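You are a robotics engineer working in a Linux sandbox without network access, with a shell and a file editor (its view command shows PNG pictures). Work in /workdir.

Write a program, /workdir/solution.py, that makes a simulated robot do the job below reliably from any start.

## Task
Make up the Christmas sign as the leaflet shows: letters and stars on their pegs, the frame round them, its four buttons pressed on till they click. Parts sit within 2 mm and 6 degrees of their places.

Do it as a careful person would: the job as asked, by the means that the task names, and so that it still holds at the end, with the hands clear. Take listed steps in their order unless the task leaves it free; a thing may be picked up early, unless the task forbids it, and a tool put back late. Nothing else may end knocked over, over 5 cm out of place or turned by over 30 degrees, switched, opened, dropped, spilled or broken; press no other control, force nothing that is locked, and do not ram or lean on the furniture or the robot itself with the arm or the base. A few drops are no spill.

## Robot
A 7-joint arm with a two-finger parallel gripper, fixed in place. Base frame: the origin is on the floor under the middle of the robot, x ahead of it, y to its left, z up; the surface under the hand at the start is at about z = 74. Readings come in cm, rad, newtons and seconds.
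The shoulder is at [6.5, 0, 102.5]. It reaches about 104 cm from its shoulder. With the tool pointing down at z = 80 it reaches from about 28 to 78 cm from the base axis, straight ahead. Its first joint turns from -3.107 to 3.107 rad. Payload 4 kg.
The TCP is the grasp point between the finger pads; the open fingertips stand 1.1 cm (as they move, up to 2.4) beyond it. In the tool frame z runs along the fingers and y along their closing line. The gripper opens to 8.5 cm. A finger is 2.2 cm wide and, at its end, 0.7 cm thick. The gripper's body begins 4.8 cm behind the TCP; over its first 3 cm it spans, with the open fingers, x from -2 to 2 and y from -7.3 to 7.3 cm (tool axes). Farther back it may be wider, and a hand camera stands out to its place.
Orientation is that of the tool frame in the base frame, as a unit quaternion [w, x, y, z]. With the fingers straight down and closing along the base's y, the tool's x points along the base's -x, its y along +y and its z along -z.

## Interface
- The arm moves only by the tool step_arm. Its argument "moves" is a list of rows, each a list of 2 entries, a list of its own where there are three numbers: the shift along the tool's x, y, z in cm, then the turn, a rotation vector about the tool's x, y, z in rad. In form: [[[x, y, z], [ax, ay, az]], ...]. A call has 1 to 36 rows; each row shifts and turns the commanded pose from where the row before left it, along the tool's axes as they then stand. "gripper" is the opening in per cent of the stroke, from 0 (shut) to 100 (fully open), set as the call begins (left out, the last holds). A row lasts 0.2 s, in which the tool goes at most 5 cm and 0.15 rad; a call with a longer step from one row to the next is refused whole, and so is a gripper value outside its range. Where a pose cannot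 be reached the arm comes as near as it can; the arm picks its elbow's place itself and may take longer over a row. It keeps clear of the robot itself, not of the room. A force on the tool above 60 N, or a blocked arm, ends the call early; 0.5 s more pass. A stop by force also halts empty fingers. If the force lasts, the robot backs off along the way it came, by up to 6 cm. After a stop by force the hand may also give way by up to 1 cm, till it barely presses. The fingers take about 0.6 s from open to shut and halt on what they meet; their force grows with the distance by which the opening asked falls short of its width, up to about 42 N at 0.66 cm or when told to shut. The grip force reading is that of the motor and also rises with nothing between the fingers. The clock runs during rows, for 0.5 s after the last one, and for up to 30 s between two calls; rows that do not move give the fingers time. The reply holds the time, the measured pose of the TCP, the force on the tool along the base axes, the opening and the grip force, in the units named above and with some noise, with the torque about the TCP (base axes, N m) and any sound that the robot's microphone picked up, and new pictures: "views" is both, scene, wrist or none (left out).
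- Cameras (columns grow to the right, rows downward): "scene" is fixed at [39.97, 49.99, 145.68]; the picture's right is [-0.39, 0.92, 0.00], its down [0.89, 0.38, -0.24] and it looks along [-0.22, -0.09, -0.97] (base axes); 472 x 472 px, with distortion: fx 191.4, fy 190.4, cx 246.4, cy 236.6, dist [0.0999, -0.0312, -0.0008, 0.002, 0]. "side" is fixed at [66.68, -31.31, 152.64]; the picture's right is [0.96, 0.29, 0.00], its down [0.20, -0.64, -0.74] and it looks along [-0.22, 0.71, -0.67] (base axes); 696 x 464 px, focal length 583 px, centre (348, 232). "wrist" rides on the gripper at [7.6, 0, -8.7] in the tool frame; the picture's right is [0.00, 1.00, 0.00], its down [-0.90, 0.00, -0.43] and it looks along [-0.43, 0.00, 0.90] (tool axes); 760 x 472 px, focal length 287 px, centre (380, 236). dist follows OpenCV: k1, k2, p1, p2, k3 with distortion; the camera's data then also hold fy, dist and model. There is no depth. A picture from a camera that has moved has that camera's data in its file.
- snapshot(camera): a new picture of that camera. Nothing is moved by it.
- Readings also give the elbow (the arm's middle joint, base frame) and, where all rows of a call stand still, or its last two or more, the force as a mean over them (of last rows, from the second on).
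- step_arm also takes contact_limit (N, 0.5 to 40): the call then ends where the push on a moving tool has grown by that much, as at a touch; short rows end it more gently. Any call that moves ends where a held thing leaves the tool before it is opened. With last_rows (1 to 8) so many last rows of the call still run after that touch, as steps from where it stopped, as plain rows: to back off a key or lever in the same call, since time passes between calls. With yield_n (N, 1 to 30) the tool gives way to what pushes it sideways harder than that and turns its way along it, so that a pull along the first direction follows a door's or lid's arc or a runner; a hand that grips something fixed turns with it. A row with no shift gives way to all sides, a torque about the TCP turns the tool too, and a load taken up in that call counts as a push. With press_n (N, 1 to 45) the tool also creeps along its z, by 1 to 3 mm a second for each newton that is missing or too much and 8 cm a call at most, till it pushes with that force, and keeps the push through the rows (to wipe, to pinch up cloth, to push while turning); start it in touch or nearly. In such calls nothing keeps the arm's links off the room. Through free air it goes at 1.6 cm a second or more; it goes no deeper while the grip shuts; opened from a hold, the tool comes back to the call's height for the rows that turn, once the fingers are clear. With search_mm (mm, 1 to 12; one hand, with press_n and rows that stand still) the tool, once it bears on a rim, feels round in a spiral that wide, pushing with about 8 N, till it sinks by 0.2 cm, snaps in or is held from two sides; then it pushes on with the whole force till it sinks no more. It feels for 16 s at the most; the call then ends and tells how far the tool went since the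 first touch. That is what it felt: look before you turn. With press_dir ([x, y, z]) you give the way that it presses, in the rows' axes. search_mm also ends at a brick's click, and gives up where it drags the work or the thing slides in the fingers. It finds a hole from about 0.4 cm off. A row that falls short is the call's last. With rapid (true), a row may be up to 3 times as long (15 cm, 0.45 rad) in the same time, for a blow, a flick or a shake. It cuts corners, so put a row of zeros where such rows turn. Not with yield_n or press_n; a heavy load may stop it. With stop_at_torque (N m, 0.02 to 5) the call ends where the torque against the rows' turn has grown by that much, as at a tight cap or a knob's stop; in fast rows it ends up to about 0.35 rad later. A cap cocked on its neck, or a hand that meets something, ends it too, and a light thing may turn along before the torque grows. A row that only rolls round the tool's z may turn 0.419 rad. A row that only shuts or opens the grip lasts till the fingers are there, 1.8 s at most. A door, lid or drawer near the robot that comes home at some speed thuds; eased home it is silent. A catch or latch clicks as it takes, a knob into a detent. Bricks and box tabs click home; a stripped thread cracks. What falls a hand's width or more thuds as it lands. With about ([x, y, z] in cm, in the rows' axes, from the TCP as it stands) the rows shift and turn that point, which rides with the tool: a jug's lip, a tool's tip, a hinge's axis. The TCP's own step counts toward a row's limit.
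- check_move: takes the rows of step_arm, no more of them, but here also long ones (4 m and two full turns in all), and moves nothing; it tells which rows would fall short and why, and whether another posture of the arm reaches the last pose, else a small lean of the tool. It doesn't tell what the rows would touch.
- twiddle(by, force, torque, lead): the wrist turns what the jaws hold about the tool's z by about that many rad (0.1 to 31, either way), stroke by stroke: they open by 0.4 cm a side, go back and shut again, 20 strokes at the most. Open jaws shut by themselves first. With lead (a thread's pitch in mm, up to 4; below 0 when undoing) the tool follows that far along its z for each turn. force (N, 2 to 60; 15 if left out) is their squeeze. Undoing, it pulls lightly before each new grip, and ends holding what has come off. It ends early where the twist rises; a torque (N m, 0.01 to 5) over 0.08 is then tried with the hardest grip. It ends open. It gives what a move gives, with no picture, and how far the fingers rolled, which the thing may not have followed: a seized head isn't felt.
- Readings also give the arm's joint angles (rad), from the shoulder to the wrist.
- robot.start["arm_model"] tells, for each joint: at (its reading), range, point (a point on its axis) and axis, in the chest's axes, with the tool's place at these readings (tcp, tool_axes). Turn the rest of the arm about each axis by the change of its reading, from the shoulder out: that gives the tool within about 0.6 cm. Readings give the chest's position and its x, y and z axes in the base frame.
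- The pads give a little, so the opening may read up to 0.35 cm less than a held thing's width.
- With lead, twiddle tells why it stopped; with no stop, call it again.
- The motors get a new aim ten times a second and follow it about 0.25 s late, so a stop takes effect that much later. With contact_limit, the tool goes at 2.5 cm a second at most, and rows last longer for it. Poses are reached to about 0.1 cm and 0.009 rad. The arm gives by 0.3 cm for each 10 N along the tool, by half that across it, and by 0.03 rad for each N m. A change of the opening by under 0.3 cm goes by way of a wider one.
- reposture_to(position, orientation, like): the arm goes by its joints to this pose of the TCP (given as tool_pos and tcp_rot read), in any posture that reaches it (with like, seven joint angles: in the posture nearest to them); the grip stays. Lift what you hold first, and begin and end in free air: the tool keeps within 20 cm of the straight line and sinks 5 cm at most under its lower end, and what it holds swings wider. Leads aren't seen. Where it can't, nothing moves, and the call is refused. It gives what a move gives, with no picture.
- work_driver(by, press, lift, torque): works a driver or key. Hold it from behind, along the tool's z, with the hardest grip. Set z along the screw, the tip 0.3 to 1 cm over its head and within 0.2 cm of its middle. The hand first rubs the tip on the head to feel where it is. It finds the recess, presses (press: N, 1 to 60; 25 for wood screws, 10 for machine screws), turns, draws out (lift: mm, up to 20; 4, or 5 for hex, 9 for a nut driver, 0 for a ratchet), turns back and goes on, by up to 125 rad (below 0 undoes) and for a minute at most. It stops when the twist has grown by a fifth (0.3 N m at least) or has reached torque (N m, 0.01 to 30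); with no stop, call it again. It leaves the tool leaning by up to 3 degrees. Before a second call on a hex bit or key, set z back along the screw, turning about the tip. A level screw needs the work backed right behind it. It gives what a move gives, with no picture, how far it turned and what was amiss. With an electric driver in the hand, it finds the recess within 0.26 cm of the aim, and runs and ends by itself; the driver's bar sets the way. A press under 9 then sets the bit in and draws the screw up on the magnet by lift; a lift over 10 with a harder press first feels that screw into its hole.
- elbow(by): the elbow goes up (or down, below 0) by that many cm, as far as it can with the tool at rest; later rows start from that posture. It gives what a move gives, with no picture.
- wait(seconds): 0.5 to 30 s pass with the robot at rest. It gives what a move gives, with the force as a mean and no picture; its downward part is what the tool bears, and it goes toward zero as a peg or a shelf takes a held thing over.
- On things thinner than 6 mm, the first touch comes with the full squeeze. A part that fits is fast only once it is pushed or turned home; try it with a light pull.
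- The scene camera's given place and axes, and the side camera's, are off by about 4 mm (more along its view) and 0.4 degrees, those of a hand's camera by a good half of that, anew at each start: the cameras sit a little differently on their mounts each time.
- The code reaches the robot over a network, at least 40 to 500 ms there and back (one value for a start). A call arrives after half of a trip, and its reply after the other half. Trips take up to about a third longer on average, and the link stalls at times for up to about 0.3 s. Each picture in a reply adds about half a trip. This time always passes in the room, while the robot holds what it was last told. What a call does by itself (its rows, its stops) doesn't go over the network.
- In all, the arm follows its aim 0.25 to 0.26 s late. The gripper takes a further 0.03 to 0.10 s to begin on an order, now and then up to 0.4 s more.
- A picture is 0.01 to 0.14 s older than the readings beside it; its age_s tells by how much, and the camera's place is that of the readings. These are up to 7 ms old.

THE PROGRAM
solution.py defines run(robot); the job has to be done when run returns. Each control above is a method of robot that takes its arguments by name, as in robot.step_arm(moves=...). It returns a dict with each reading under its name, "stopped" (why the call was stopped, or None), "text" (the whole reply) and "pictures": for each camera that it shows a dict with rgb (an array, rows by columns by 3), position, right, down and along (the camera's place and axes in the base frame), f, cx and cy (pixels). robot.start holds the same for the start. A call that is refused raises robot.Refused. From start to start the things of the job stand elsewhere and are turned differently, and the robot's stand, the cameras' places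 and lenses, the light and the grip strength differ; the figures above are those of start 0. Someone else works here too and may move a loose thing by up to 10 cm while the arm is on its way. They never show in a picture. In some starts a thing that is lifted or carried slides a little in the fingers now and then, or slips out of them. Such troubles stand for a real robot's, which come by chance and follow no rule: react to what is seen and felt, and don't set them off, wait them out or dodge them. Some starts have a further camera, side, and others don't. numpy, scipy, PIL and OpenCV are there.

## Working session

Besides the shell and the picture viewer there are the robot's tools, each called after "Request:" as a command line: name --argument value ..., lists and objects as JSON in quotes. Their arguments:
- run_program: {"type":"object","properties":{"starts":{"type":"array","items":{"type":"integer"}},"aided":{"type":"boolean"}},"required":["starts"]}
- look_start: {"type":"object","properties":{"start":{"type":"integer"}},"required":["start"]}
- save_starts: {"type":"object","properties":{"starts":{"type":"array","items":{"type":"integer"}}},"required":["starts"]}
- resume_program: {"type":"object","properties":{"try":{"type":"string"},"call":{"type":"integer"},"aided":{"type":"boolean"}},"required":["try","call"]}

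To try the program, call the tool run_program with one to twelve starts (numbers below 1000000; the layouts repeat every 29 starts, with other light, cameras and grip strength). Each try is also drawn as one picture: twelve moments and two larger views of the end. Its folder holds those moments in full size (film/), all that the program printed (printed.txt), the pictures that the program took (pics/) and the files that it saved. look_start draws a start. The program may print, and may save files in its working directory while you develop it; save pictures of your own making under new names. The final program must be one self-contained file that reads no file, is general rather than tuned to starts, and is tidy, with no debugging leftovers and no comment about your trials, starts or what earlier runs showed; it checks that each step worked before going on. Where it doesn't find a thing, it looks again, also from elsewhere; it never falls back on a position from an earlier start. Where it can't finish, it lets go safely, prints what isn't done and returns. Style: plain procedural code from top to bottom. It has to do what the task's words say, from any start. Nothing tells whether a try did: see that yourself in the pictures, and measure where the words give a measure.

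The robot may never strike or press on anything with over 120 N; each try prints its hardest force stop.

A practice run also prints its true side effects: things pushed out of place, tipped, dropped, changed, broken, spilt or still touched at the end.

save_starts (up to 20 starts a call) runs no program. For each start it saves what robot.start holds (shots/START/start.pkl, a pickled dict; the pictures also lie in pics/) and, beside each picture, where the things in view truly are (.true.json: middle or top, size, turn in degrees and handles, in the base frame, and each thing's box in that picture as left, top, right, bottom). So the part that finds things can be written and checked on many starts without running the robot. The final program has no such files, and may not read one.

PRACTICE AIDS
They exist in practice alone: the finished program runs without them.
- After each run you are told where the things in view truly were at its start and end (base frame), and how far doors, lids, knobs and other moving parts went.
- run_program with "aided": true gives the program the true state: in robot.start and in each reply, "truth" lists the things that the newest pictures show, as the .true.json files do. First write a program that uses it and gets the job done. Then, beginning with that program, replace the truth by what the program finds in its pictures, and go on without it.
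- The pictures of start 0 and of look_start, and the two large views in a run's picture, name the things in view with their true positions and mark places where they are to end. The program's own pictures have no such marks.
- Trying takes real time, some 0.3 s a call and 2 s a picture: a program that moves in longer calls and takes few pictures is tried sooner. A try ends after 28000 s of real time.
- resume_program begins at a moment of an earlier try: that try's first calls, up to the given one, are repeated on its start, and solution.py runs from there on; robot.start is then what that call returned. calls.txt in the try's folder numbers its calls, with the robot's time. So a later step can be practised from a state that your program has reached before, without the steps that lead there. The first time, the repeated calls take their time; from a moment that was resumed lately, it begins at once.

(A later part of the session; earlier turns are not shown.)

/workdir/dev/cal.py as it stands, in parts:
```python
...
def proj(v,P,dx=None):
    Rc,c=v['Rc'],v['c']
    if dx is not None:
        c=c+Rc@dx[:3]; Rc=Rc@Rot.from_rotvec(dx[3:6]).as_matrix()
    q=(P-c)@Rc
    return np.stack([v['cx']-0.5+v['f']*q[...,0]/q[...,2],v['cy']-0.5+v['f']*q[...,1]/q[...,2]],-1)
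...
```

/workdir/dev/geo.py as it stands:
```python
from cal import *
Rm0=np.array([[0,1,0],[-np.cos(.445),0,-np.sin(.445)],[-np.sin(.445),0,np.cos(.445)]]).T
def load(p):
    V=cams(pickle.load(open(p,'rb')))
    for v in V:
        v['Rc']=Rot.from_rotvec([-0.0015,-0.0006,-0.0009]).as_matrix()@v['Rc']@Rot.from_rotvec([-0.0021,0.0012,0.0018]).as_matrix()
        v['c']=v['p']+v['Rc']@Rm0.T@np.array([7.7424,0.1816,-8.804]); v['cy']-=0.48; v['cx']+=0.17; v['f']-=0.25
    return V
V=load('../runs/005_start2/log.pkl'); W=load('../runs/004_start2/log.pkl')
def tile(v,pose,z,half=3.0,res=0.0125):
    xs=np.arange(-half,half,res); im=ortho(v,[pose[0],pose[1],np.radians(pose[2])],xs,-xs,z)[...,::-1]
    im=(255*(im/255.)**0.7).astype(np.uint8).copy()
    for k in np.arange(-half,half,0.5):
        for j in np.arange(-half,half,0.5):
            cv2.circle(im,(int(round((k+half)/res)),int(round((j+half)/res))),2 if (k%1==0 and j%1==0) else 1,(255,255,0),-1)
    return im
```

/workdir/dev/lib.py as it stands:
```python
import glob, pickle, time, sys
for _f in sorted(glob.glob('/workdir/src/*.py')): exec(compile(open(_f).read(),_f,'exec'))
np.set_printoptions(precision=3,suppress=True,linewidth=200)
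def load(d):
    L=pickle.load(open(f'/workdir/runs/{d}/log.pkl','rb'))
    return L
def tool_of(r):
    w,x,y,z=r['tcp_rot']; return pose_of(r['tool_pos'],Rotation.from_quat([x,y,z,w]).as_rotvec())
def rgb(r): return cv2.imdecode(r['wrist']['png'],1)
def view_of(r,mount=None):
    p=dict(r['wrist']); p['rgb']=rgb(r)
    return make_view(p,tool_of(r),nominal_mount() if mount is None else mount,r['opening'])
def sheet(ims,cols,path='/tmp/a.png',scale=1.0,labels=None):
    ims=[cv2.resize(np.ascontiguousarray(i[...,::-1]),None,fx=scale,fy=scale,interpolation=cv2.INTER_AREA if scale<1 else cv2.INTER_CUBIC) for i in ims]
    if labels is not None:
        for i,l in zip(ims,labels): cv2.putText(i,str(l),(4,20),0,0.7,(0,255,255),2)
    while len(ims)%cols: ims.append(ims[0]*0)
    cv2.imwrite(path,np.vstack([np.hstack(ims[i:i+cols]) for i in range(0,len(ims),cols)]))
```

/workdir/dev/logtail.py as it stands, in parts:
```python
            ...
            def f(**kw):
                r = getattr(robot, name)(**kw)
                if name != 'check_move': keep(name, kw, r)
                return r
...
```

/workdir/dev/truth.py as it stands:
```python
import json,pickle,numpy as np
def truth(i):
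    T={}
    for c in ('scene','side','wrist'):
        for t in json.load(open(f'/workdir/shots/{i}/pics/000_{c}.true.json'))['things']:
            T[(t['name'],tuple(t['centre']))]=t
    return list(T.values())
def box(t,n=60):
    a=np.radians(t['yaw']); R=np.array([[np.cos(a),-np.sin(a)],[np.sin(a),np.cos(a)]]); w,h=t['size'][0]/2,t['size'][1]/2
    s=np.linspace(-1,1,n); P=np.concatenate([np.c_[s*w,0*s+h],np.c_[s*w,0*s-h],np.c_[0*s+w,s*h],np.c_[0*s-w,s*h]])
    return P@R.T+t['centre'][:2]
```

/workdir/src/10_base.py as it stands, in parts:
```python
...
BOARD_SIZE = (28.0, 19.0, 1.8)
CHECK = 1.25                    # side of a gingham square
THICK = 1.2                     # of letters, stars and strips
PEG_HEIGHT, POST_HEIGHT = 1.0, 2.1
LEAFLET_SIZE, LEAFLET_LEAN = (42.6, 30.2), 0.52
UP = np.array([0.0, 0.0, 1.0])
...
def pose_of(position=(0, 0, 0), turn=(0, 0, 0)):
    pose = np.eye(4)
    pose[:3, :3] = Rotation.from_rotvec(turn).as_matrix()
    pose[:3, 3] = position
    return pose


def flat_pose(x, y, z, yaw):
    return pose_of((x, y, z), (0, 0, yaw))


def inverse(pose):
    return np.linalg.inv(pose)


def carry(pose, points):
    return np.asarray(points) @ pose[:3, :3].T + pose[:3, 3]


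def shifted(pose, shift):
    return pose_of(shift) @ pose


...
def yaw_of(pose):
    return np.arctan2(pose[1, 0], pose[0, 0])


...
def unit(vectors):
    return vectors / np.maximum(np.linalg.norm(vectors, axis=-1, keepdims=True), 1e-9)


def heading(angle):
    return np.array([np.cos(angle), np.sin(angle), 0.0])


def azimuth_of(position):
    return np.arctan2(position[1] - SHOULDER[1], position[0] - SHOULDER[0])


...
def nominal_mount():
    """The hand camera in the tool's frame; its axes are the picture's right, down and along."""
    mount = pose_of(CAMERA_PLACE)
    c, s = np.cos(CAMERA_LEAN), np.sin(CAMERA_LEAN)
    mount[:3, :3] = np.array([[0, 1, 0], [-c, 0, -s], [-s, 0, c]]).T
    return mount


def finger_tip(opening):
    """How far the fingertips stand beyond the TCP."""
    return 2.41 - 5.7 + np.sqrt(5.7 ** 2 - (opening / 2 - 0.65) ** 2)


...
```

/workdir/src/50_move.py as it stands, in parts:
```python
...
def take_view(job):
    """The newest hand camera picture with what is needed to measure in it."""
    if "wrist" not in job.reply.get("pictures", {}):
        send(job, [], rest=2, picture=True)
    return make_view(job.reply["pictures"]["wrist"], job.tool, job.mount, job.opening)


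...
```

View /tmp/a.png

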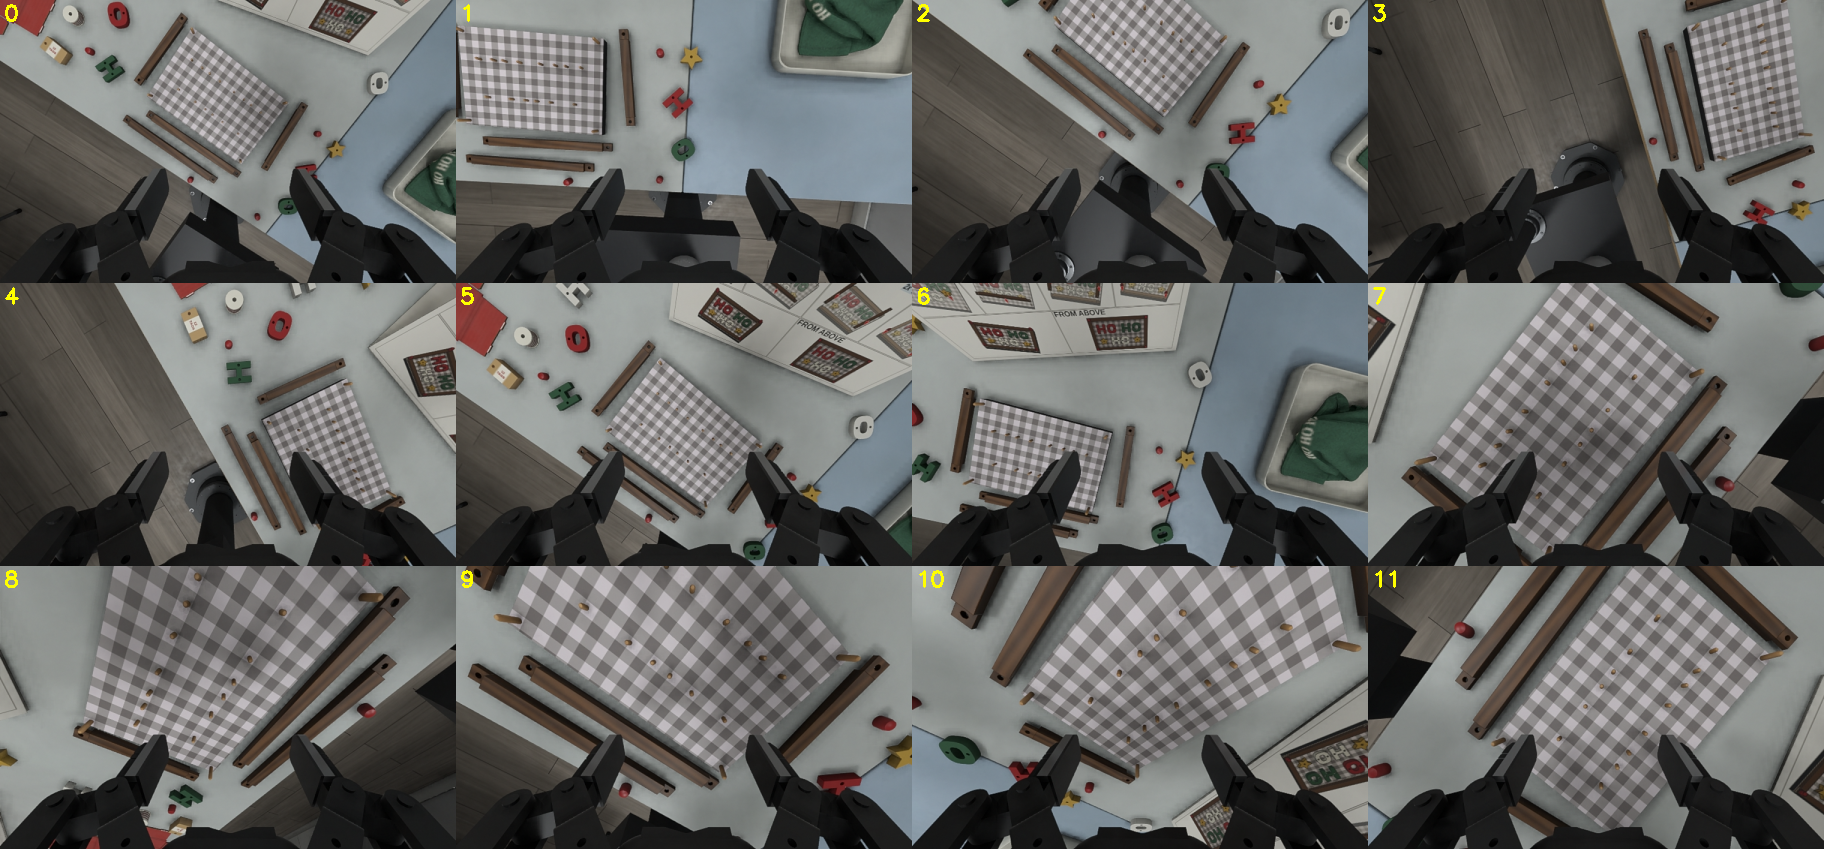

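```bash
cd /workdir/dev; cat > t2.py <<'EOF'
from lib import *
from truth import truth
D={}
for i in range(29):
    s=pickle.load(open(f'../shots/{i}/start.pkl','rb')); p=s['pictures']['wrist']; im=cv2.GaussianBlur(p['rgb'].astype(np.float32),(0,0),.6)
    cam=tool_of(s)@nominal_mount()
    def col(P):
        q=carry(inverse(cam),P); u=q[:,:2]/q[:,2:]*p['f']+[379.5,235.5]
        if u.min()<5 or u[:,0].max()>755 or u[:,1].max()>275: return None
        return np.median(im[u[:,1].round().astype(int),u[:,0].round().astype(int)],0)
    for t in truth(i):
        T=flat_pose(*t['centre'][:2],75.2,np.radians(t['yaw'])); n=t['name'].replace('thick ','').split(' ')[0]
        P={'star':[[.6,.2,0],[-.6,.2,0],[0,.6,0]],'corner':[[0,0,0]],'long':[[x,0,0] for x in range(-8,9)],'short':[[x,0,0] for x in range(-6,7)],'gingham':[[x,y,.6] for x in range(-10,10) for y in range(-6,6)]}.get(n,[[1.4,1.2,0],[-1.4,1.2,0],[1.4,-1.2,0],[-1.4,-1.2,0]])
        c=col(carry(T,P))
        if c is not None: D.setdefault(n,[]).append(c)
        if n=='white':
            g=col(carry(T,[[4*np.cos(a),4*np.sin(a),-1.2] for a in range(6)]))
            if g is not None and c is not None: D.setdefault('table',[]).append(g); D.setdefault('ratio',[]).append(c/g*100)
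for n,c in D.items():
    c=np.array(c); R,G,B=c.T; f=lambda x:np.round(np.percentile(x,[0,10,50,90,100]),2)
    print(n,len(c),np.median(c,0).round(),'V',f(c.mean(1)).round(),'\n   r',f((R-G)/(R+G+20)),'g',f((G-np.maximum(R,B))/(2*G+20)),'y',f((G-B)/(G+B+20)),'b',f((R-B)/(R+B+20)))
EOF
python3 t2.py
```

```text
red 21 [146.  45.  46.] V [ 64.  66.  80.  95. 121.] 
   r [0.35 0.44 0.47 0.49 0.51] g [-1.03 -0.97 -0.89 -0.79 -0.55] y [-0.04 -0.02 -0.    0.02  0.03] b [0.38 0.43 0.46 0.51 0.52]
green 28 [58. 90. 67.] V [55. 61. 71. 83. 90.] 
   r [-0.22 -0.2  -0.18 -0.15 -0.13] g [0.08 0.1  0.12 0.14 0.14] y [0.09 0.11 0.13 0.16 0.16] b [-0.12 -0.09 -0.04 -0.01 -0.  ]
white 19 [206. 203. 197.] V [167. 179. 201. 240. 250.] 
   r [-0.03 -0.01  0.    0.03  0.04] g [-0.05 -0.03 -0.    0.    0.01] y [-0.01 -0.    0.02  0.03  0.05] b [-0.04 -0.02  0.02  0.06  0.1 ]
table 19 [168. 172. 167.] V [140. 145. 172. 206. 215.] 
   r [-0.04 -0.03 -0.01  0.02  0.03] g [-0.03 -0.02 -0.    0.01  0.01] y [-0.02 -0.01  0.01  0.03  0.04] b [-0.06 -0.04 -0.    0.04  0.07]
ratio 19 [124. 121. 118.] V [105. 116. 121. 125. 139.] 
   r [-0.01  0.01  0.01  0.02  0.02] g [-0.02 -0.02 -0.01 -0.01 -0.  ] y [-0.01  0.    0.01  0.01  0.01] b [-0.01  0.01  0.02  0.02  0.03]
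corner 48 [150.  62.  61.] V [ 64.  76.  92. 109. 118.] 
   r [0.27 0.34 0.38 0.44 0.46] g [-0.84 -0.8  -0.62 -0.52 -0.37] y [-0.04 -0.02  0.    0.02  0.03] b [0.29 0.33 0.38 0.44 0.48]
star 17 [179. 149.  71.] V [105. 116. 133. 158. 171.] 
   r [0.06 0.07 0.09 0.13 0.14] g [-0.16 -0.14 -0.1  -0.08 -0.07] y [0.21 0.28 0.33 0.36 0.37] b [0.28 0.35 0.4  0.47 0.48]
long 33 [100.  78.  61.] V [62. 68. 80. 95. 97.] 
   r [0.07 0.09 0.12 0.14 0.15] g [-0.17 -0.16 -0.13 -0.1  -0.08] y [0.06 0.06 0.1  0.12 0.14] b [0.13 0.15 0.22 0.25 0.27]
short 19 [92. 73. 58.] V [55. 62. 75. 94. 98.] 
   r [0.08 0.09 0.12 0.15 0.16] g [-0.18 -0.17 -0.14 -0.1  -0.08] y [0.06 0.07 0.1  0.12 0.15] b [0.14 0.16 0.22 0.26 0.28]
gingham 6 [162. 154. 149.] V [137. 139. 155. 177. 178.] 
   r [0.01 0.01 0.03 0.05 0.05] g [-0.05 -0.05 -0.03 -0.01 -0.01] y [-0.    0.    0.02  0.03  0.03] b [0.01 0.01 0.06 0.07 0.08]
```

```bash
cd /workdir/dev; cat > g4.py <<'EOF'
from geo import *
def corners(x,ab):
    u=np.array([np.cos(x[2]),np.sin(x[2]),0]); n=np.array([-u[1],u[0],0]); up=n*np.sin(x[3])+np.array([0,0,np.cos(x[3])]); o=np.array([x[0],x[1],74.0])
    return o+ab[...,:1]*u+ab[...,1:]*up
c,s=np.cos(np.radians(-44)),np.sin(np.radians(-44)); R=np.array([[c,-s],[s,c]])
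a=R@np.array([13.9-35,35-18.7])+[46.7,43.1]; b=R@np.array([56.2-35,35-16.8])+[46.7,43.1]
x=[*((a+b)/2),np.arctan2(*(b-a)[::-1]),0.5236]; print(x,np.linalg.norm(a-b))
A,B=np.meshgrid(np.arange(-24,24,.06),np.arange(22,-2,-.06)); P=corners(x,np.stack([A,B],-1))
T=[]
for v in (V[26],V[28]):
    uv=proj(v,P).astype(np.float32); im=cv2.remap(v['img'],uv[...,0],uv[...,1],cv2.INTER_CUBIC)[...,::-1].copy()
    for i in range(-24,24,2):
        for j in range(-2,22,2): cv2.circle(im,(int(round((i+24)/.06)),int(round((22-j)/.06))),3 if i%10==0 and j%10==0 else 1,(255,0,0),-1)
    T.append(im)
cv2.imwrite('/tmp/a.png',np.hstack(T))
EOF
python3 g4.py
```

```text
[np.float64(58.71882388043464), np.float64(55.47387863731878), np.float64(-0.7230577844340327), 0.5236] 42.34264989345849
```

View /tmp/a.png

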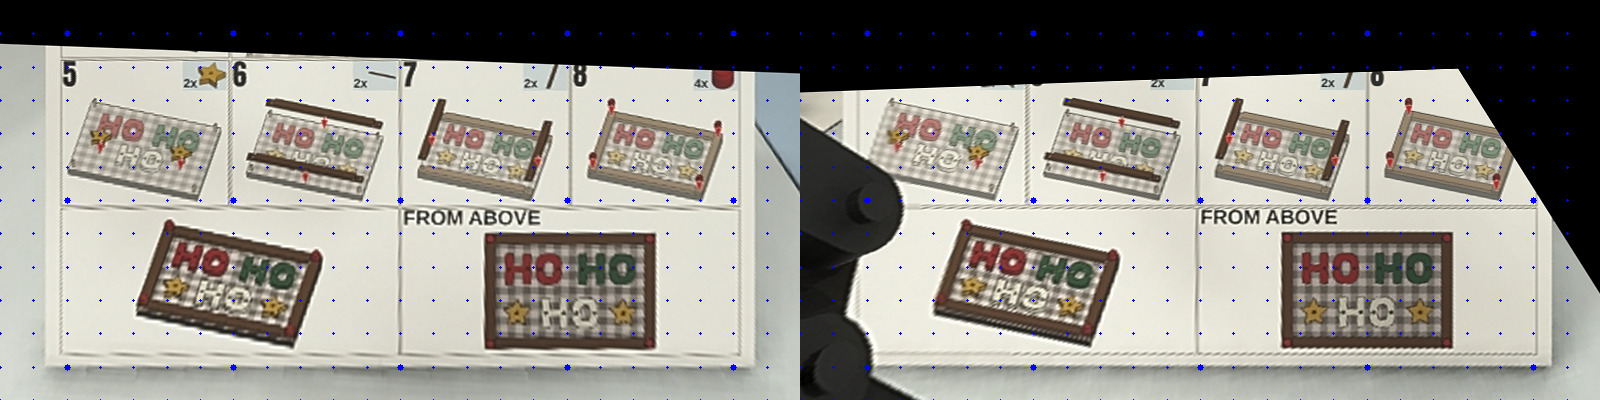

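```bash
cd /workdir; cat > src/20_shapes.py <<'EOF'
# ---------------------------------------------------------------- the shapes of the kit

GRID = 0.04                     # cell of the distance tables


def oval(half_x, half_y, power=2.0, centre=(0.0, 0.0), count=48):
    angles = np.linspace(0, 2 * np.pi, count, endpoint=False)
    c, s = np.cos(angles), np.sin(angles)
    radii = (np.abs(c / half_x) ** power + np.abs(s / half_y) ** power) ** (-1 / power)
    return np.c_[radii * c, radii * s] + centre


def oblong(half_x, half_y):
    return np.array([(-half_x, -half_y), (half_x, -half_y), (half_x, half_y), (-half_x, half_y)])


def along_polygon(corners, spacing):
    """Points along a closed polygon, and the normals on its right-hand side."""
    points, normals = [], []
    for a, b in zip(corners, np.roll(corners, -1, axis=0)):
        count = max(1, round(np.linalg.norm(b - a) / spacing))
        points += [a + (b - a) * (k + 0.5) / count for k in range(count)]
        normals += [unit(np.array([b[1] - a[1], a[0] - b[0]]))] * count
    return np.array(points), np.array(normals)


def make_shape(outer, openings=(), holes=(), hole_radius=0.27, height=THICK, turns=2, tab=None):
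    """A flat part: its edges as points with outward normals, and a table of distances from it.

    tab is where a strip's half-thick ends begin, and their lower and upper face.
    """
    rims = [oval(hole_radius, hole_radius, centre=hole, count=12)[::-1] for hole in holes]
    pieces = [along_polygon(ring, 0.2) for ring in [outer, *(o[::-1] for o in openings), *rims]]
    edge, normal = (np.concatenate(column) for column in zip(*pieces))
    half = np.abs(outer).max(axis=0) + 2.0
    solid = np.zeros(np.round(2 * half[::-1] / GRID).astype(int), np.uint8)
    cv2.fillPoly(solid, [np.round((ring + half) / GRID).astype(np.int32) for ring in [outer, *openings]], 1)
    distance = GRID * (cv2.distanceTransform(1 - solid, cv2.DIST_L2, 5) - cv2.distanceTransform(solid, cv2.DIST_L2, 5))
    shape = SimpleNamespace(edge=edge, normal=np.c_[normal, np.zeros(len(normal))], half=half, distance=distance,
                            rim=np.arange(len(edge)) >= len(edge) - 12 * len(holes), height=height, turns=turns,
                            tab=tab or (np.inf, 0.0, height), radius=np.linalg.norm(outer, axis=1).max(),
                            holes=np.array(holes, float).reshape(-1, 2), profile=None)
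    inner = (edge - 0.4 * normal)[~shape.rim][::3]
    for hole in holes:
        inner = inner[np.linalg.norm(inner - hole, axis=1) > hole_radius + 0.15]
    shape.face = np.c_[inner, faces_at(shape, inner[:, 0])[1]]
    shape.hull = np.concatenate([np.c_[edge, z] for z in faces_at(shape, edge[:, 0])])
    return shape


def faces_at(shape, x):
    """The heights of the lower and the upper face at these x."""
    on_tab = np.abs(x) > shape.tab[0]
    return np.where(on_tab, shape.tab[1], 0.0), np.where(on_tab, shape.tab[2], shape.height)


def outline_distance(shape, points):
    """How far points lie outside the part's outline, seen from above (below zero inside)."""
    inside = np.clip(points[..., :2], -shape.half + GRID, shape.half - 2 * GRID)
    cells = np.round((inside + shape.half) / GRID).astype(int)
    return shape.distance[cells[..., 1], cells[..., 0]] + np.linalg.norm(points[..., :2] - inside, axis=-1)


def solid_distance(shape, points):
    low, high = faces_at(shape, points[..., 0])
    return np.maximum(outline_distance(shape, points), np.maximum(points[..., 2] - high, low - points[..., 2]))


def make_shapes():
    h_half = np.array([(0.8, -0.55), (0.8, -2.5), (2.1, -2.5), (2.1, 2.5), (0.8, 2.5), (0.8, 0.55)])
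    star = np.array([(2.4 if k % 2 == 0 else 1.2) * heading(np.pi / 2 + k * np.pi / 5)[:2] for k in range(10)])
    pair = [(-1.45, 0.0), (1.45, 0.0)]
    shapes = {
        "H": make_shape(np.r_[h_half, -h_half], holes=pair),
        "O": make_shape(oval(2.08, 2.48, 2.7), [oval(0.8, 1.28, 2.7, count=28)], pair),
        "star": make_shape(star, holes=[(0.0, 0.0)], turns=5),
        "long strip": make_shape(oblong(14.0, 0.9), (), [(-13.1, 0), (13.1, 0)], 0.36, tab=(12.2, 0.0, 0.6)),
        "short strip": make_shape(oblong(9.5, 0.9), (), [(-8.6, 0), (8.6, 0)], 0.36, tab=(7.7, 0.6, 1.2)),
        "button": make_shape(oval(0.8, 0.8, count=24), height=1.5, turns=0),
        "board": make_shape(oblong(BOARD_SIZE[0] / 2, BOARD_SIZE[1] / 2), height=BOARD_SIZE[2]),
    }
    profile = [(0.72, 0.0), (0.8, 0.1), (0.8, 1.0), (0.62, 1.35), (0.3, 1.47)]
    shapes["button"].profile = np.concatenate([np.c_[oval(r, r, count=36), np.full(36, z)] for r, z in profile])
    return shapes


SHAPES = make_shapes()


def board_places():
    """The leaflet's steps: for each, the kind and colour of its parts and their places on the board."""
    def place(kind, colour, x, y, yaw=0.0, z=0.0):
        return SimpleNamespace(kind=kind, colour=colour, shape=SHAPES[kind], filled=False,
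                               pose=flat_pose(x, y, BOARD_SIZE[2] + z, yaw))
    words = [("red", -6.0, 3.6), ("green", 6.0, 3.6), ("white", 0.0, -3.6)]
    steps = [[place("H", colour, x - 2.5, y), place("O", colour, x + 2.5, y)] for colour, x, y in words]
    steps.append([place("star", "yellow", x, -3.6) for x in (-8.7, 8.7)])
    steps.append([place("long strip", "brown", 0.0, y) for y in (8.6, -8.6)])
    steps.append([place("short strip", "brown", x, 0.0, np.pi / 2) for x in (-13.1, 13.1)])
    steps.append([place("button", "red", x, y, z=THICK) for y in (8.6, -8.6) for x in (-13.1, 13.1)])
    return steps


def pegs_of(place):
    """The feet of the pegs or posts that a place has, on the board, and their height."""
    holes = place.shape.holes if len(place.shape.holes) else np.zeros((1, 2))
    feet = carry(place.pose, np.c_[holes, np.zeros(len(holes))])
    feet[:, 2] = BOARD_SIZE[2]
    return feet, PEG_HEIGHT if place.kind in ("H", "O", "star") else POST_HEIGHT


def gingham_edges():
    """Points on the lines of the gingham, with normals from the light side to the dark."""
    left, top, level = -BOARD_SIZE[0] / 2, BOARD_SIZE[1] / 2, BOARD_SIZE[2]
    points, normals = [], []
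    for column, row in product(range(22), range(15)):
        points.append((left + CHECK * (column + 1), top - CHECK * (row + 0.5), level))
        normals.append(((-1) ** column, 0, 0))
        if row < 14:
            points.append((left + CHECK * (column + 0.5), top - CHECK * (row + 1), level))
            normals.append((0, -(-1) ** row, 0))
    normals = np.array(normals, float)
    return np.array(points), np.cross(UP, normals), normals


def leaflet_edges():
    """Points round the leaflet's two pictures of the finished sign, with normals towards their insides."""
    prints = [[(-14.0, 8.55), (-4.7, 6.65), (-6.35, 1.2), (-15.8, 3.15)],
              [(5.1, 8.0), (15.35, 8.0), (15.35, 1.1), (5.1, 1.1)]]
    points, normals = (np.concatenate(c) for c in zip(*(along_polygon(np.array(p), 1.2) for p in prints)))
    sheet = np.array([[1, 0, 0], [0, np.sin(LEAFLET_LEAN), np.cos(LEAFLET_LEAN)]])
    return points @ sheet, (normals[:, ::-1] * (-1, 1)) @ sheet, normals @ sheet


GINGHAM, LEAFLET = gingham_edges(), leaflet_edges()


def finger_points(opening):
    """Points on the pads and fingers, in the tool's frame."""
    gap, tip = opening / 2, finger_tip(opening)
    points = [(x, gap + y, tip - back) for x in np.linspace(-1.1, 1.1, 5) for y in (0.0, 0.75)
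              for back in (0.0, 0.5, 1.2, 2.5)]
    points += [(x, gap + 1.3, tip - back) for x in (-0.7, 0.0, 0.7) for back in (0.6, 1.2, 2.5)]
    return np.concatenate([np.array(points) * (1, side, 1) for side in (1, -1)])


def body_points(opening):
    """Points on the rest of the hand, the cameras and the wrist, in the tool's frame."""
    gap, tip = opening / 2, finger_tip(opening)
    points = [(x, gap + y, tip - back) for x in (-1.5, 1.5) for y, back in ((1.4, 3.2), (3.3, 4.1))]
    points += [(x, min(7.3, gap + 5.0), z) for x in (-2.0, 2.0) for z in (-6.0, -9.0)]
    points += [(x, 2.2, z) for x in (5.5, 10.0) for z in (-7.8, -12.5)]
    points += [(9.0, 4.6, z) for z in (-15.0, -22.0)]
    points += [(4.7 * np.cos(a), 4.7 * np.sin(a), z) for a in np.linspace(0, np.pi, 5)
               for z in (-7.5, -13.0, -19.0, -25.0, -33.0)]
    return np.concatenate([np.array(points) * (1, side, 1) for side in (1, -1)])


EOF
cat > src/30_see.py <<'EOF'
# ---------------------------------------------------------------- measuring in a picture

def ramp(values, low, high):
    return np.clip((values - low) / (high - low), 0, 1).astype(np.float32)


def colour_maps(rgb):
    """For each colour of the kit, a picture that is about 1 on it and 0 elsewhere; white is brightness."""
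    r, g, b = cv2.split(cv2.GaussianBlur(rgb, (0, 0), 0.5))
    value = (r + g + b) / 3
    redness, yellowness, warmth = (r - g) / (r + g + 20), (g - b) / (g + b + 20), (r - b) / (r + b + 20)
    return {
        "red": ramp(redness, 0.16, 0.36),
        "green": ramp((g - np.maximum(r, b)) / (2 * g + 20), 0.01, 0.10) * ramp(-redness, 0.03, 0.10),
        "yellow": ramp(yellowness, 0.13, 0.27) * ramp(redness, -0.03, 0.02),
        "brown": (ramp(warmth, 0.04, 0.17) * ramp(-redness, -0.32, -0.22) * ramp(-yellowness, -0.26, -0.19)
                  * ramp(-value / np.percentile(value, 85), -0.9, -0.7)),
        "white": np.log(value + 10) / 0.2,
        "wood": ramp(warmth, 0.12, 0.22),
        "plain": ramp(-np.abs(warmth) - np.abs(redness), -0.28, -0.2),
    }


def make_view(picture, tool, mount, opening):
    rgb = picture["rgb"].astype(np.float32)
    view = SimpleNamespace(rgb=rgb, maps=colour_maps(rgb), tool=tool, camera=tool @ mount, focal=picture["f"],
                           centre=np.array([picture["cx"], picture["cy"]]) - 0.5)
    view.in_picture = np.zeros(rgb.shape[:2], np.uint8)
    view.in_picture[3:-3, 3:-3] = 1
    palm = [(x, y, z) for x in (-3.4, 3.0) for y in (-3.9, 3.9) for z in (-5.8, -8.0)]
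    cover(view, view.in_picture, carry(tool, palm))
    view.clear = view.in_picture.copy()
    gap, tip = opening / 2, finger_tip(opening)
    pad = [(x, gap + y, tip - back) for x in (-1.15, 1.15) for y in (0, 1.2) for back in (0.1, 4.0)]
    links = [(x, y, z) for x in (-1.7, 1.9) for y, z in
             ((gap, tip - 3.6), (gap + 3.3, tip - 4.2), (gap / 4 + 0.2, -6.5), (min(7.3, gap + 5.0), -7.0))]
    for piece, side in product((pad, links), (1, -1)):
        cover(view, view.clear, carry(tool, np.array(piece) * (1, side, 1)))
    return view


def project(view, points):
    local = (np.asarray(points) - view.camera[:3, 3]) @ view.camera[:3, :3]
    return view.centre + view.focal * local[..., :2] / np.maximum(local[..., 2:], 0.5)


def pick(image, pixels):
    """The picture's values at these pixels; zero beyond its border."""
    flat = pixels.reshape(-1, 2).astype(np.float32)
    rows = np.concatenate([flat, np.zeros((1024 - len(flat) % 1024, 2), np.float32)]).reshape(-1, 1024, 2)
    values = cv2.remap(image, rows, None, cv2.INTER_LINEAR)
    return values.reshape(-1, *image.shape[2:])[:len(flat)].reshape(pixels.shape[:-1] + image.shape[2:])


def cover(view, mask, points):
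    """Strikes out of the mask what a convex body with these points hides."""
    hull = cv2.convexHull(np.clip(project(view, points), -5000, 5000).round().astype(np.int32))
    cv2.fillConvexPoly(mask, hull, 0)
    cv2.polylines(mask, [hull], True, 0, 5)


def seen_edges(shape, colour, eye):
    """The edges by which a part shows from a point of its frame: points, tangents, normals, hole rims."""
    if shape.profile is not None:
        rays = shape.profile - eye
        sight = unit(rays.mean(axis=0))
        across = unit(np.cross(sight, (0.3, 0.7, 0.1)))
        flat = rays @ np.array([across, np.cross(sight, across)]).T / (rays @ sight)[:, None]
        corners = shape.profile[cv2.convexHull(flat.astype(np.float32), returnPoints=False)[:, 0]]
        closed = np.r_[corners, corners[:1]]
        way = np.r_[0, np.cumsum(np.linalg.norm(np.cross(np.diff(closed, axis=0), sight), axis=1))]
        points = np.array([np.interp(np.linspace(0, way[-1], 40, endpoint=False), way, c) for c in closed.T]).T
        tangents = unit(np.roll(points, -1, axis=0) - np.roll(points, 1, axis=0))
        normals = unit(np.cross(tangents, sight))
        normals *= np.sign((normals * (points - points.mean(axis=0))).sum(axis=1))[:, None]
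        return points, tangents, normals, np.zeros(len(points), bool)
    low, high = faces_at(shape, shape.edge[:, 0])
    side_shows = ((eye[:2] - shape.edge) * shape.normal[:, :2]).sum(axis=1) > 0
    by_top = shape.rim | (colour == "white")
    points = np.c_[shape.edge, np.where(side_shows & ~by_top, low, high)]
    beside = points + 0.15 * shape.normal
    levels = np.linspace(0.05, shape.height - 0.05, 5)[:, None, None]
    rays = eye + (beside - eye) * (levels - eye[2]) / (beside[:, 2:] - eye[2])
    slant = np.linalg.norm(eye[:2] - shape.edge, axis=1) / abs(eye[2])
    keep = np.where(shape.rim, slant * (high - low) > 0.3, by_top | (solid_distance(shape, rays).min(axis=0) > 0))
    return points[keep], np.cross(UP, shape.normal[keep]), shape.normal[keep], shape.rim[keep]


def find_edges(view, pose, edges, colour, mask, reach):
    """Looks across each model edge for the real one: where the colour ends, within reach pixels."""
    points, tangents, normals = edges[:3]
    rims = edges[3] if len(edges) > 3 else np.zeros(len(points), bool)
    pixels = project(view, carry(pose, points))
    along = unit(project(view, carry(pose, points + 0.01 * tangents)) - pixels)
    across = along[:, ::-1] * (1, -1)
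    outward = project(view, carry(pose, points + 0.01 * normals)) - pixels
    across *= np.where((across * outward).sum(axis=1) < 0, -1, 1)[:, None]
    offsets = np.arange(-reach - 2.5, reach + 2.6, 0.5)
    lines = pixels[:, None] + across[:, None] * offsets[:, None]
    lines = lines + along[:, None] * np.array([-0.8, 0.0, 0.8])[:, None, None, None]
    level = np.where(rims[:, None], pick(view.maps["white"], lines).mean(axis=0) / 2,
                     pick(view.maps[colour], lines).mean(axis=0))
    fall = -gaussian_filter1d(level, 2.0, axis=1, order=1) * 5
    sharp = np.linalg.norm(gaussian_filter1d(pick(view.rgb, lines).mean(axis=0), 1.3, axis=1, order=1), axis=2)
    rating = np.minimum(fall, 0.6) * (1 + 0.15 * np.minimum(fall, 2)) * (1 - 0.25 * (offsets / reach) ** 2)
    best = np.where(np.abs(offsets) <= reach, rating, -np.inf).argmax(axis=1)
    peak = np.where(np.abs(offsets - offsets[best, None]) <= 1.0, sharp, 0).argmax(axis=1)
    index = np.arange(len(points))
    before, middle, after = (sharp[index, peak + k] for k in (-1, 0, 1))
    offset = offsets[peak] + 0.5 * np.clip((before - after) / np.minimum(2 * (before - 2 * middle + after), -1e-6), -1, 1)
    visible = pick(mask, pixels) > 0
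    return SimpleNamespace(points=points, normals=normals, pixels=pixels + across * offset[:, None], across=across,
                           offset=offset, visible=visible, found=visible & (fall[index, best] > 0.12))


def edge_gaps(view, pose, edges):
    """How many pixels the model's edges lie outside those that were found."""
    gaps = project(view, carry(pose, edges.points[edges.found])) - edges.pixels[edges.found]
    return (gaps * edges.across[edges.found]).sum(axis=1)


def tamed(gaps, scale):
    return np.sign(gaps) * np.sqrt(np.log1p((gaps / scale) ** 2))


def fit_edges(view, pose, edges_from, colour, mask, freedom, reaches, pivot=None):
    """Moves a model onto its edges in the picture. freedom is how far it may shift along and turn about
    the axes of pivot (or its own). Gives the pose and, for each edge point, whether it lies on an edge."""
    pivot = pose if pivot is None else pivot
    start, guess = inverse(pivot) @ pose, np.zeros(7)

    def moved(x):
        return pivot @ pose_of(x[:3] * freedom[:3], x[3:6] * freedom[3:]) @ start

    for reach in (*reaches, None):
        pose = moved(guess)
        edges = find_edges(view, pose, edges_from(carry(inverse(pose), view.camera[:3, 3])), colour, mask, reach or 2)
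        if reach is None or edges.found.sum() < 8:
            break
        guess = least_squares(lambda x: np.r_[tamed(edge_gaps(view, moved(x), edges) - 0.03 * x[6], reach / 3), x],
                              guess, method="lm", xtol=1e-4, ftol=1e-4, max_nfev=120).x
    edges.good = edges.found & (np.abs(edges.offset) < 1.0)
    return pose, edges


def fit_part(view, part, pose, freedom, reaches=(5, 3, 2), mask=None, pivot=None):
    """The part's pose near a first guess, how well it matches there (0 to 1) and the share of it in sight."""
    pose, edges = fit_edges(view, pose, lambda eye: seen_edges(part.shape, part.colour, eye), part.colour,
                            view.clear if mask is None else mask, np.array(freedom), reaches, pivot)
    if edges.visible.sum() < 12:
        return pose, 0.0, 0.0
    sides = np.round(np.arctan2(edges.normals[:, 1], edges.normals[:, 0]) / (np.pi / 2)).astype(int) % 4
    worst = min((edges.good[edges.visible & (sides == k)].mean() for k in range(4)
                 if (edges.visible & (sides == k)).sum() > 4), default=0.0)
    match = min(edges.good[edges.visible].mean(), worst + 0.35, face_colour(view, part, pose, mask) + 0.2)
    return pose, match, edges.visible.mean()


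def face_colour(view, part, pose, mask=None):
    """The share of the part's upper face that has its colour in the picture."""
    pixels = project(view, carry(pose, part.shape.face))
    pixels = pixels[pick(view.clear if mask is None else mask, pixels) > 0]
    if len(pixels) < 3:
        return 0.0
    level = pick(view.maps[part.colour], pixels)
    if part.colour != "white":
        return (level > 0.35).mean()
    even = (np.abs(level - np.median(level)) < 0.5) & (level > np.percentile(view.maps["white"][::8, ::8], 70) - 2.0)
    return (even & (pick(view.maps["plain"], pixels) > 0.5)).mean()


def best_guesses(view, edges, colour, poses, width, count=1, mask=None):
    """Of many poses, those at which the colour changes most across the model's edges."""
    points, normals = edges[0], edges[2]
    keep = np.linspace(0, len(points) - 1, min(len(points), 70)).astype(int)
    pair = np.stack([points[keep] - width * normals[keep], points[keep] + width * normals[keep]])
    ratings = []
    for batch in np.array_split(poses, len(poses) // 3000 + 1):
        pixels = project(view, np.einsum("hij,spj->shpi", batch[:, :3, :3], pair) + batch[None, :, None, :3, 3])
        inner, outer = pick(view.maps[colour], pixels)
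        visible = pick(view.clear if mask is None else mask, pixels).min(axis=0)
        ratings.append((np.clip(inner - outer, -1, 1) * visible).mean(axis=1))
    return poses[np.argsort(-np.concatenate(ratings))[:count]]


def from_above(view, image, centre, half, level, cell):
    """The picture laid flat on a level plane round a centre, where it's clear of the hand, and the cells' places."""
    steps = np.arange(-half, half, cell)
    places = np.stack([*np.meshgrid(centre[0] + steps, centre[1] + steps), np.full((len(steps),) * 2, level)], axis=-1)
    pixels = project(view, places)
    return pick(image, pixels), pick(view.clear, pixels).astype(np.float32), places


def local_contrast(level, clear, width):
    mean = cv2.GaussianBlur(level * clear, (0, 0), width) / (cv2.GaussianBlur(clear, (0, 0), width) + 1e-3)
    return np.tanh(2 * (level - mean))


def match_turned(image, places, cell, pattern, radius, yaws, least, count):
    """Slides a pattern over the flat picture at each yaw; gives the best peaks as poses."""
    steps = cell * np.arange(-int(radius / cell), int(radius / cell) + 1)
    grid = np.stack([*np.meshgrid(steps, steps), np.zeros((len(steps),) * 2)], axis=-1)
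    best, best_yaw = np.full(image.shape, -1.0), np.zeros(image.shape)
    for yaw in yaws:
        weights = pattern(carry(flat_pose(0, 0, 0, -yaw), grid))
        weights = np.where(weights > 0, weights / weights[weights > 0].sum(), -weights / weights[weights < 0].sum())
        rating = cv2.filter2D(image, -1, weights.astype(np.float32), borderType=cv2.BORDER_CONSTANT)
        best_yaw[rating > best] = yaw
        best = np.maximum(best, rating)
    peaks = np.argwhere((best == maximum_filter(best, int(2.0 / cell))) & (best > least))
    peaks = sorted(map(tuple, peaks), key=lambda peak: -best[peak])[:count]
    return [flat_pose(*places[peak], best_yaw[peak]) for peak in peaks]


EOF
cat > src/40_find.py <<'EOF'
# ---------------------------------------------------------------- finding things in a picture

LYING = (1.0, 1.0, 0.0, 0.0, 0.0, 0.3)


def part_guesses(view, part, centre, half, floor, count):
    """Where such a part may lie flat at this height, by its colour and outline."""
    shape, white = part.shape, part.colour == "white"
    cell = 0.25 if shape.radius > 5 else 0.16
    level = floor + (shape.height if white else shape.height / 2)
    image, clear, places = from_above(view, view.maps[part.colour], centre, half + shape.radius, level, cell)
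    if white:
        plain = from_above(view, view.maps["plain"], centre, half + shape.radius, level, cell)[0]
        image = np.minimum(local_contrast(image, clear, 1.2 / cell), 2 * plain - 1) / 1.5

    def pattern(points):
        distance = outline_distance(shape, points)
        ends = 1 + 4.0 * (shape.radius > 5) * (np.abs(points[..., 0]) > shape.radius - 1.0)
        return ends * (1.0 * (distance < -0.1) - ((distance > 0.15) & (distance < (0.6 if white else 1.0))))

    period = 2 * np.pi / shape.turns if shape.turns else 0.01
    yaws = np.arange(0, period, 0.45 / shape.radius)
    guesses = match_turned(image * clear, places, cell, pattern, shape.radius + 1.2, yaws, 0.3, count)
    return [shifted(guess, (floor - level) * UP) for guess in guesses]


def find_parts(job, view, part, centre, half, count=6):
    """Parts of this kind that lie flat on the table round a centre, each with its match."""
    found = []
    for guess in part_guesses(view, part, centre, half, job.table, count):
        if leaflet_hides(job, view, guess[:3, 3]):
            continue
        pose, match, in_sight = fit_part(view, part, guess, LYING)
        ends = project(view, carry(pose, part.shape.hull[np.abs(part.shape.hull[:, 0]) > part.shape.radius - 0.3]))
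        whole = in_sight > 0.7 and (part.shape.radius < 5 or pick(view.clear, ends).mean() > 0.9)
        on_board = outline_distance(SHAPES["board"], carry(inverse(job.board), pose[:3, 3])) < 0.3
        if match > 0.7 and whole and not on_board:
            found.append((match, pose))
    return found


def leaflet_hides(job, view, point):
    if job.leaflet is None:
        return False
    sight = np.linspace(point, view.camera[:3, 3], 60)
    return leaflet_distance(job, sight).min() < 0.0


def leaflet_distance(job, points):
    """How far points are from the leaflet with its stand."""
    x, y, z = np.moveaxis(carry(inverse(job.leaflet), points), -1, 0)
    before = z * np.sin(LEAFLET_LEAN) - y * np.cos(LEAFLET_LEAN)
    above = z - LEAFLET_SIZE[1] * np.cos(LEAFLET_LEAN)
    return np.maximum.reduce([before, above, np.abs(x) - LEAFLET_SIZE[0] / 2, y - 20.0])


def find_leaflet(job, view):
    """The pose of the middle of the leaflet's lower edge, with y away from its reader, or None."""
    azimuth = azimuth_of(job.board[:3, 3])
    centre = job.board[:3, 3] * (1, 1, 0) + 18 * heading(azimuth) + job.table * UP
    steps = np.arange(-26.0, 26.1, 1.3)
    shifts = np.array([pose_of(centre + (x, y, 0)) for x, y in product(steps, steps)])
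    turns = np.array([flat_pose(0, 0, 0, azimuth - np.pi / 2 + turn) for turn in np.arange(-1.1, 1.11, 0.08)])
    poses = (shifts[:, None] @ turns[None]).reshape(-1, 4, 4)
    soft = SimpleNamespace(**{**vars(view), "maps": {"white": cv2.GaussianBlur(view.maps["white"], (0, 0), 3) / 4}})
    for guess in best_guesses(soft, LEAFLET, "white", poses, 1.1, 5):
        pose, edges = fit_edges(view, guess, lambda eye: LEAFLET, "white", view.clear, np.array(LYING), (9, 6, 4, 2))
        if (edges.found & (np.abs(edges.offset) < 1.6)).mean() > 0.7:
            return pose
    return None


def bare_board(job, view, board):
    """Where the picture shows the gingham: not behind the hand, a held part or the parts on the board."""
    mask = view.clear.copy()
    for place in job.places:
        if place.filled:
            cover(view, mask, carry(board @ place.pose, place.shape.hull[::3]))
    if job.held is not None:
        cover(view, mask, carry(view.tool @ job.held.in_hand, job.held.shape.hull[::3]))
    return mask


def board_marks(job, view, board):
    """How many of the pegs and parts on the board are in sight, and how many of them show where they should."""
    mask = view.clear.copy()
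    if job.held is not None:
        cover(view, mask, carry(view.tool @ job.held.in_hand, job.held.shape.hull[::3]))
    bare, results = bare_board(job, view, board), []
    for place in job.places:
        if place.filled and place.shape.radius < 5:
            if pick(mask, project(view, carry(board @ place.pose, place.shape.face))).mean() > 0.6:
                results.append(face_colour(view, place, board @ place.pose, mask) > 0.75)
        elif not place.filled and place.shape.radius < 5:
            feet, height = pegs_of(place)
            pixels = project(view, carry(board, feet + (height - 0.3) * UP))
            results += list(pick(view.maps["wood"], pixels[pick(bare, pixels) > 0]) > 0.5)
    return len(results), sum(results)


def fit_board(job, view, board, reaches=(6, 3, 2)):
    """The board's pose near a first guess as this picture has it, with its edges; None if it isn't there."""
    freedom = np.array([1.0, 1.0, 0.3, 0.01, 0.01, 0.1])
    board, edges = fit_edges(view, board, lambda eye: GINGHAM, "white", bare_board(job, view, board), freedom, reaches)
    in_sight, shown = board_marks(job, view, board)
    if edges.good.sum() < max(25, 0.6 * edges.visible.sum()) or in_sight < 2 or shown < 0.7 * in_sight:
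        return None
    return SimpleNamespace(pose=board, edges=edges, marks=shown)


def find_board(job, view, centre, half):
    """Searches the picture round a centre for the gingham, and tells by the pegs which way round it lies."""
    cell, level = 0.25, job.table + BOARD_SIZE[2]
    image, clear, places = from_above(view, view.maps["white"], centre, half + 15, level, cell)
    plain = from_above(view, view.maps["plain"], centre, half + 15, level, cell)[0]

    def pattern(points):
        x, y = points[..., 0] + BOARD_SIZE[0] / 2, BOARD_SIZE[1] / 2 - points[..., 1]
        inside = (x > 0) & (x < BOARD_SIZE[0]) & (y > 0) & (y < BOARD_SIZE[1])
        return inside * (np.sin(np.pi * x / CHECK) + np.sin(np.pi * y / CHECK))

    image = local_contrast(image, clear * plain, 1.5 / cell) * clear * plain
    for guess in match_turned(image, places, cell, pattern, 17.0, np.arange(0, np.pi, 0.045), 0.12, 1):
        guess = shifted(guess, -BOARD_SIZE[2] * UP)
        guess = fit_edges(view, guess, lambda eye: GINGHAM, "white", view.clear, np.array(LYING), (4, 2))[0]
        half_turn = flat_pose(*((23 * CHECK - BOARD_SIZE[0]), (BOARD_SIZE[1] - 15 * CHECK)), 0, np.pi)
        poses = [way @ pose_of((2 * CHECK * i, 2 * CHECK * j, 0)) for way in (guess, guess @ half_turn)
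                 for i, j in product(range(-3, 4), range(-3, 4))]
        fitted = fit_board(job, view, max(poses, key=lambda pose: board_marks(job, view, pose)[1]), (3, 2))
        if fitted is not None and fitted.marks >= 5:
            return fitted
    return None


def laid_flat(job, pose):
    return flat_pose(pose[0, 3], pose[1, 3], job.table, yaw_of(pose))


EOF
cat > dev/t3.py <<'EOF'
from lib import *
def newjob():
    steps=board_places()
    return SimpleNamespace(table=74.0,board=None,leaflet=None,held=None,places=[p for s in steps for p in s],mount=nominal_mount())
def draw(view,items):
    im=view.rgb.astype(np.uint8).copy(); im[view.clear==0]=im[view.clear==0]//2+np.array([0,0,60],np.uint8)
    for pts,c in items:
        for u in project(view,pts): cv2.circle(im,(int(round(u[0])),int(round(u[1]))),0,c,-1)
    return im
NAMES={'thick red h':('H','red'),'thick red o':('O','red'),'thick green h':('H','green'),'thick green o':('O','green'),'thick white h':('H','white'),'thick white o':('O','white'),'thick star':('star','yellow'),'long frame strip':('long strip','brown'),'short frame strip':('short strip','brown'),'corner button':('button','red')}
def tpose(t):
    p=flat_pose(*t['centre'][:2],74,np.radians(t['yaw']))
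    return p@pose_of((0,-0.23,0)) if 'star' in t['name'] else p
if __name__=='__main__':
  from truth import truth
  ims=[]
  for d in sys.argv[1:]:
    L=[r for r in load(d) if 'wrist' in r]; T=truth(int(d.split('start')[1]))
    job=newjob(); v=view_of(L[1]); t0=time.time()
    b=find_board(job,v,v.camera[:3,3],45); tb=[t for t in T if 'board' in t['name']][0]
    print(d,'board',b and (b.pose[:3,3],np.degrees(yaw_of(b.pose)),b.marks,b.edges.good.mean()),tb['centre'],tb['yaw'],time.time()-t0)
    job.board=tpose(tb)
    t0=time.time(); job.leaflet=find_leaflet(job,view_of(L[6])); print('leaflet',job.leaflet is not None and (job.leaflet[:3,3],np.degrees(yaw_of(job.leaflet))),time.time()-t0)
    for r in L[2:8]:
        v=view_of(r); t0=time.time(); out=[]; items=[]
        for n,(k,c) in NAMES.items():
            part=SimpleNamespace(shape=SHAPES[k],colour=c)
            for m,p in find_parts(job,v,part,v.camera[:3,3],36):
                e=min(np.linalg.norm(tpose(t)[:2,3]-p[:2,3]) for t in T if t['name']==n)
                out.append(f'{c[:1]}{k[:2]} {m:.2f}'+(f' !!{e:.1f}' if e>.7 else '')); items.append((carry(p,part.shape.hull),(0,255,255)))
        print(round(time.time()-t0,1),*out,sep=' | ')
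        if job.leaflet is not None: items.append((carry(job.leaflet,LEAFLET[0]),(0,255,0)))
        ims.append(draw(v,items))
  sheet(ims[:6],3,scale=.85)
EOF
cd dev; python3 t3.py 006_start5 006_start10 006_start24
```

```text
006_start5 board (array([47.917, 35.824, 73.968]), np.float64(-46.9922426369136), np.int64(15), np.float64(0.8573667711598746)) [47.9, 35.5, 75.9] -47.0 1.6416761875152588
leaflet (array([56.425, 51.313, 74.   ]), np.float64(-38.4477997955982)) 3.0023298263549805
8.3 | rH 1.00 | gO 0.97 | blo 0.99 | rbu 1.00
7.4 | rH 1.00 | rO 1.00 | gH 1.00 | gO 0.99 | yst 0.91 | blo 1.00 | blo 1.00 | rbu 1.00 | rbu 1.00 | rbu 0.97 !!17.4 | rbu 1.00
8.0 | rO 0.94 | gH 0.99 | blo 1.00 | rbu 1.00 | rbu 1.00 | rbu 1.00
7.2 | rO 1.00 | wH 1.00 | yst 0.86 | yst 0.88 | bsh 1.00 | rbu 1.00 | rbu 1.00
6.9 | rH 0.99 | wH 1.00 | wO 1.00 | yst 0.89 | yst 0.89 | blo 0.99 | rbu 1.00 !!17.5 | rbu 1.00
6.8 | rH 0.95 | gO 1.00 | wO 1.00 | yst 0.81 | bsh 1.00 | rbu 1.00 | rbu 0.85 !!17.6
006_start10 board None [46.4, 40.5, 75.9] -38.0 1.6294934749603271
leaflet (array([53.885, 59.164, 74.   ]), np.float64(-51.778438949369985)) 3.029496908187866
6.7 | gO 0.99 | rbu 1.00 | rbu 1.00 !!10.9 | rbu 0.82
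6.3 | rO 0.99 | gO 0.99 | wH 1.00 | wO 1.00 | rbu 1.00 | rbu 1.00 | rbu 1.00 | rbu 1.00 !!10.9
6.5 | wH 1.00 | rbu 1.00 | rbu 1.00
7.1 | rO 0.96 | gH 1.00 | wH 1.00 | wO 1.00 | yst 0.72 | bsh 0.98 | rbu 1.00 | rbu 1.00
7.1 | rH 0.97 | rO 1.00 | gH 0.98 | wH 1.00 | wO 1.00 | yst 0.75 | yst 0.87 | rbu 0.95
6.5 | rH 0.99 | gO 0.94 | wO 1.00 | bsh 0.99 | rbu 0.82 !!10.6 | rbu 1.00
006_start24 board None [48.9, 32.9, 75.9] -92.0 1.5193560123443604
leaflet (array([72.3  , 29.528, 74.   ]), np.float64(-73.5860317183946)) 3.188947916030884
7.7 | rH 0.96 | gO 0.92 | yst 0.78 | blo 0.98 | blo 0.99 | bsh 1.00 | bsh 0.70 !!20.7 | rbu 1.00 | rbu 1.00 | rbu 1.00 !!20.6
6.6 | rH 0.96 | wO 0.99 | yst 0.86 | blo 0.95 | blo 0.99 | bsh 1.00 | rbu 1.00 | rbu 1.00 !!20.8 | rbu 1.00
6.6 | blo 0.97 | blo 1.00 | bsh 1.00 | rbu 1.00
6.8 | rO 1.00 | gH 1.00 | bsh 1.00 | rbu 1.00 | rbu 1.00
6.9 | rO 1.00 | gH 1.00 | wO 0.99 | bsh 1.00 | rbu 1.00 | rbu 0.95
7.1 | rH 0.97 | wO 1.00 | yst 0.77 | bsh 0.98 | bsh 0.96 | rbu 1.00
```

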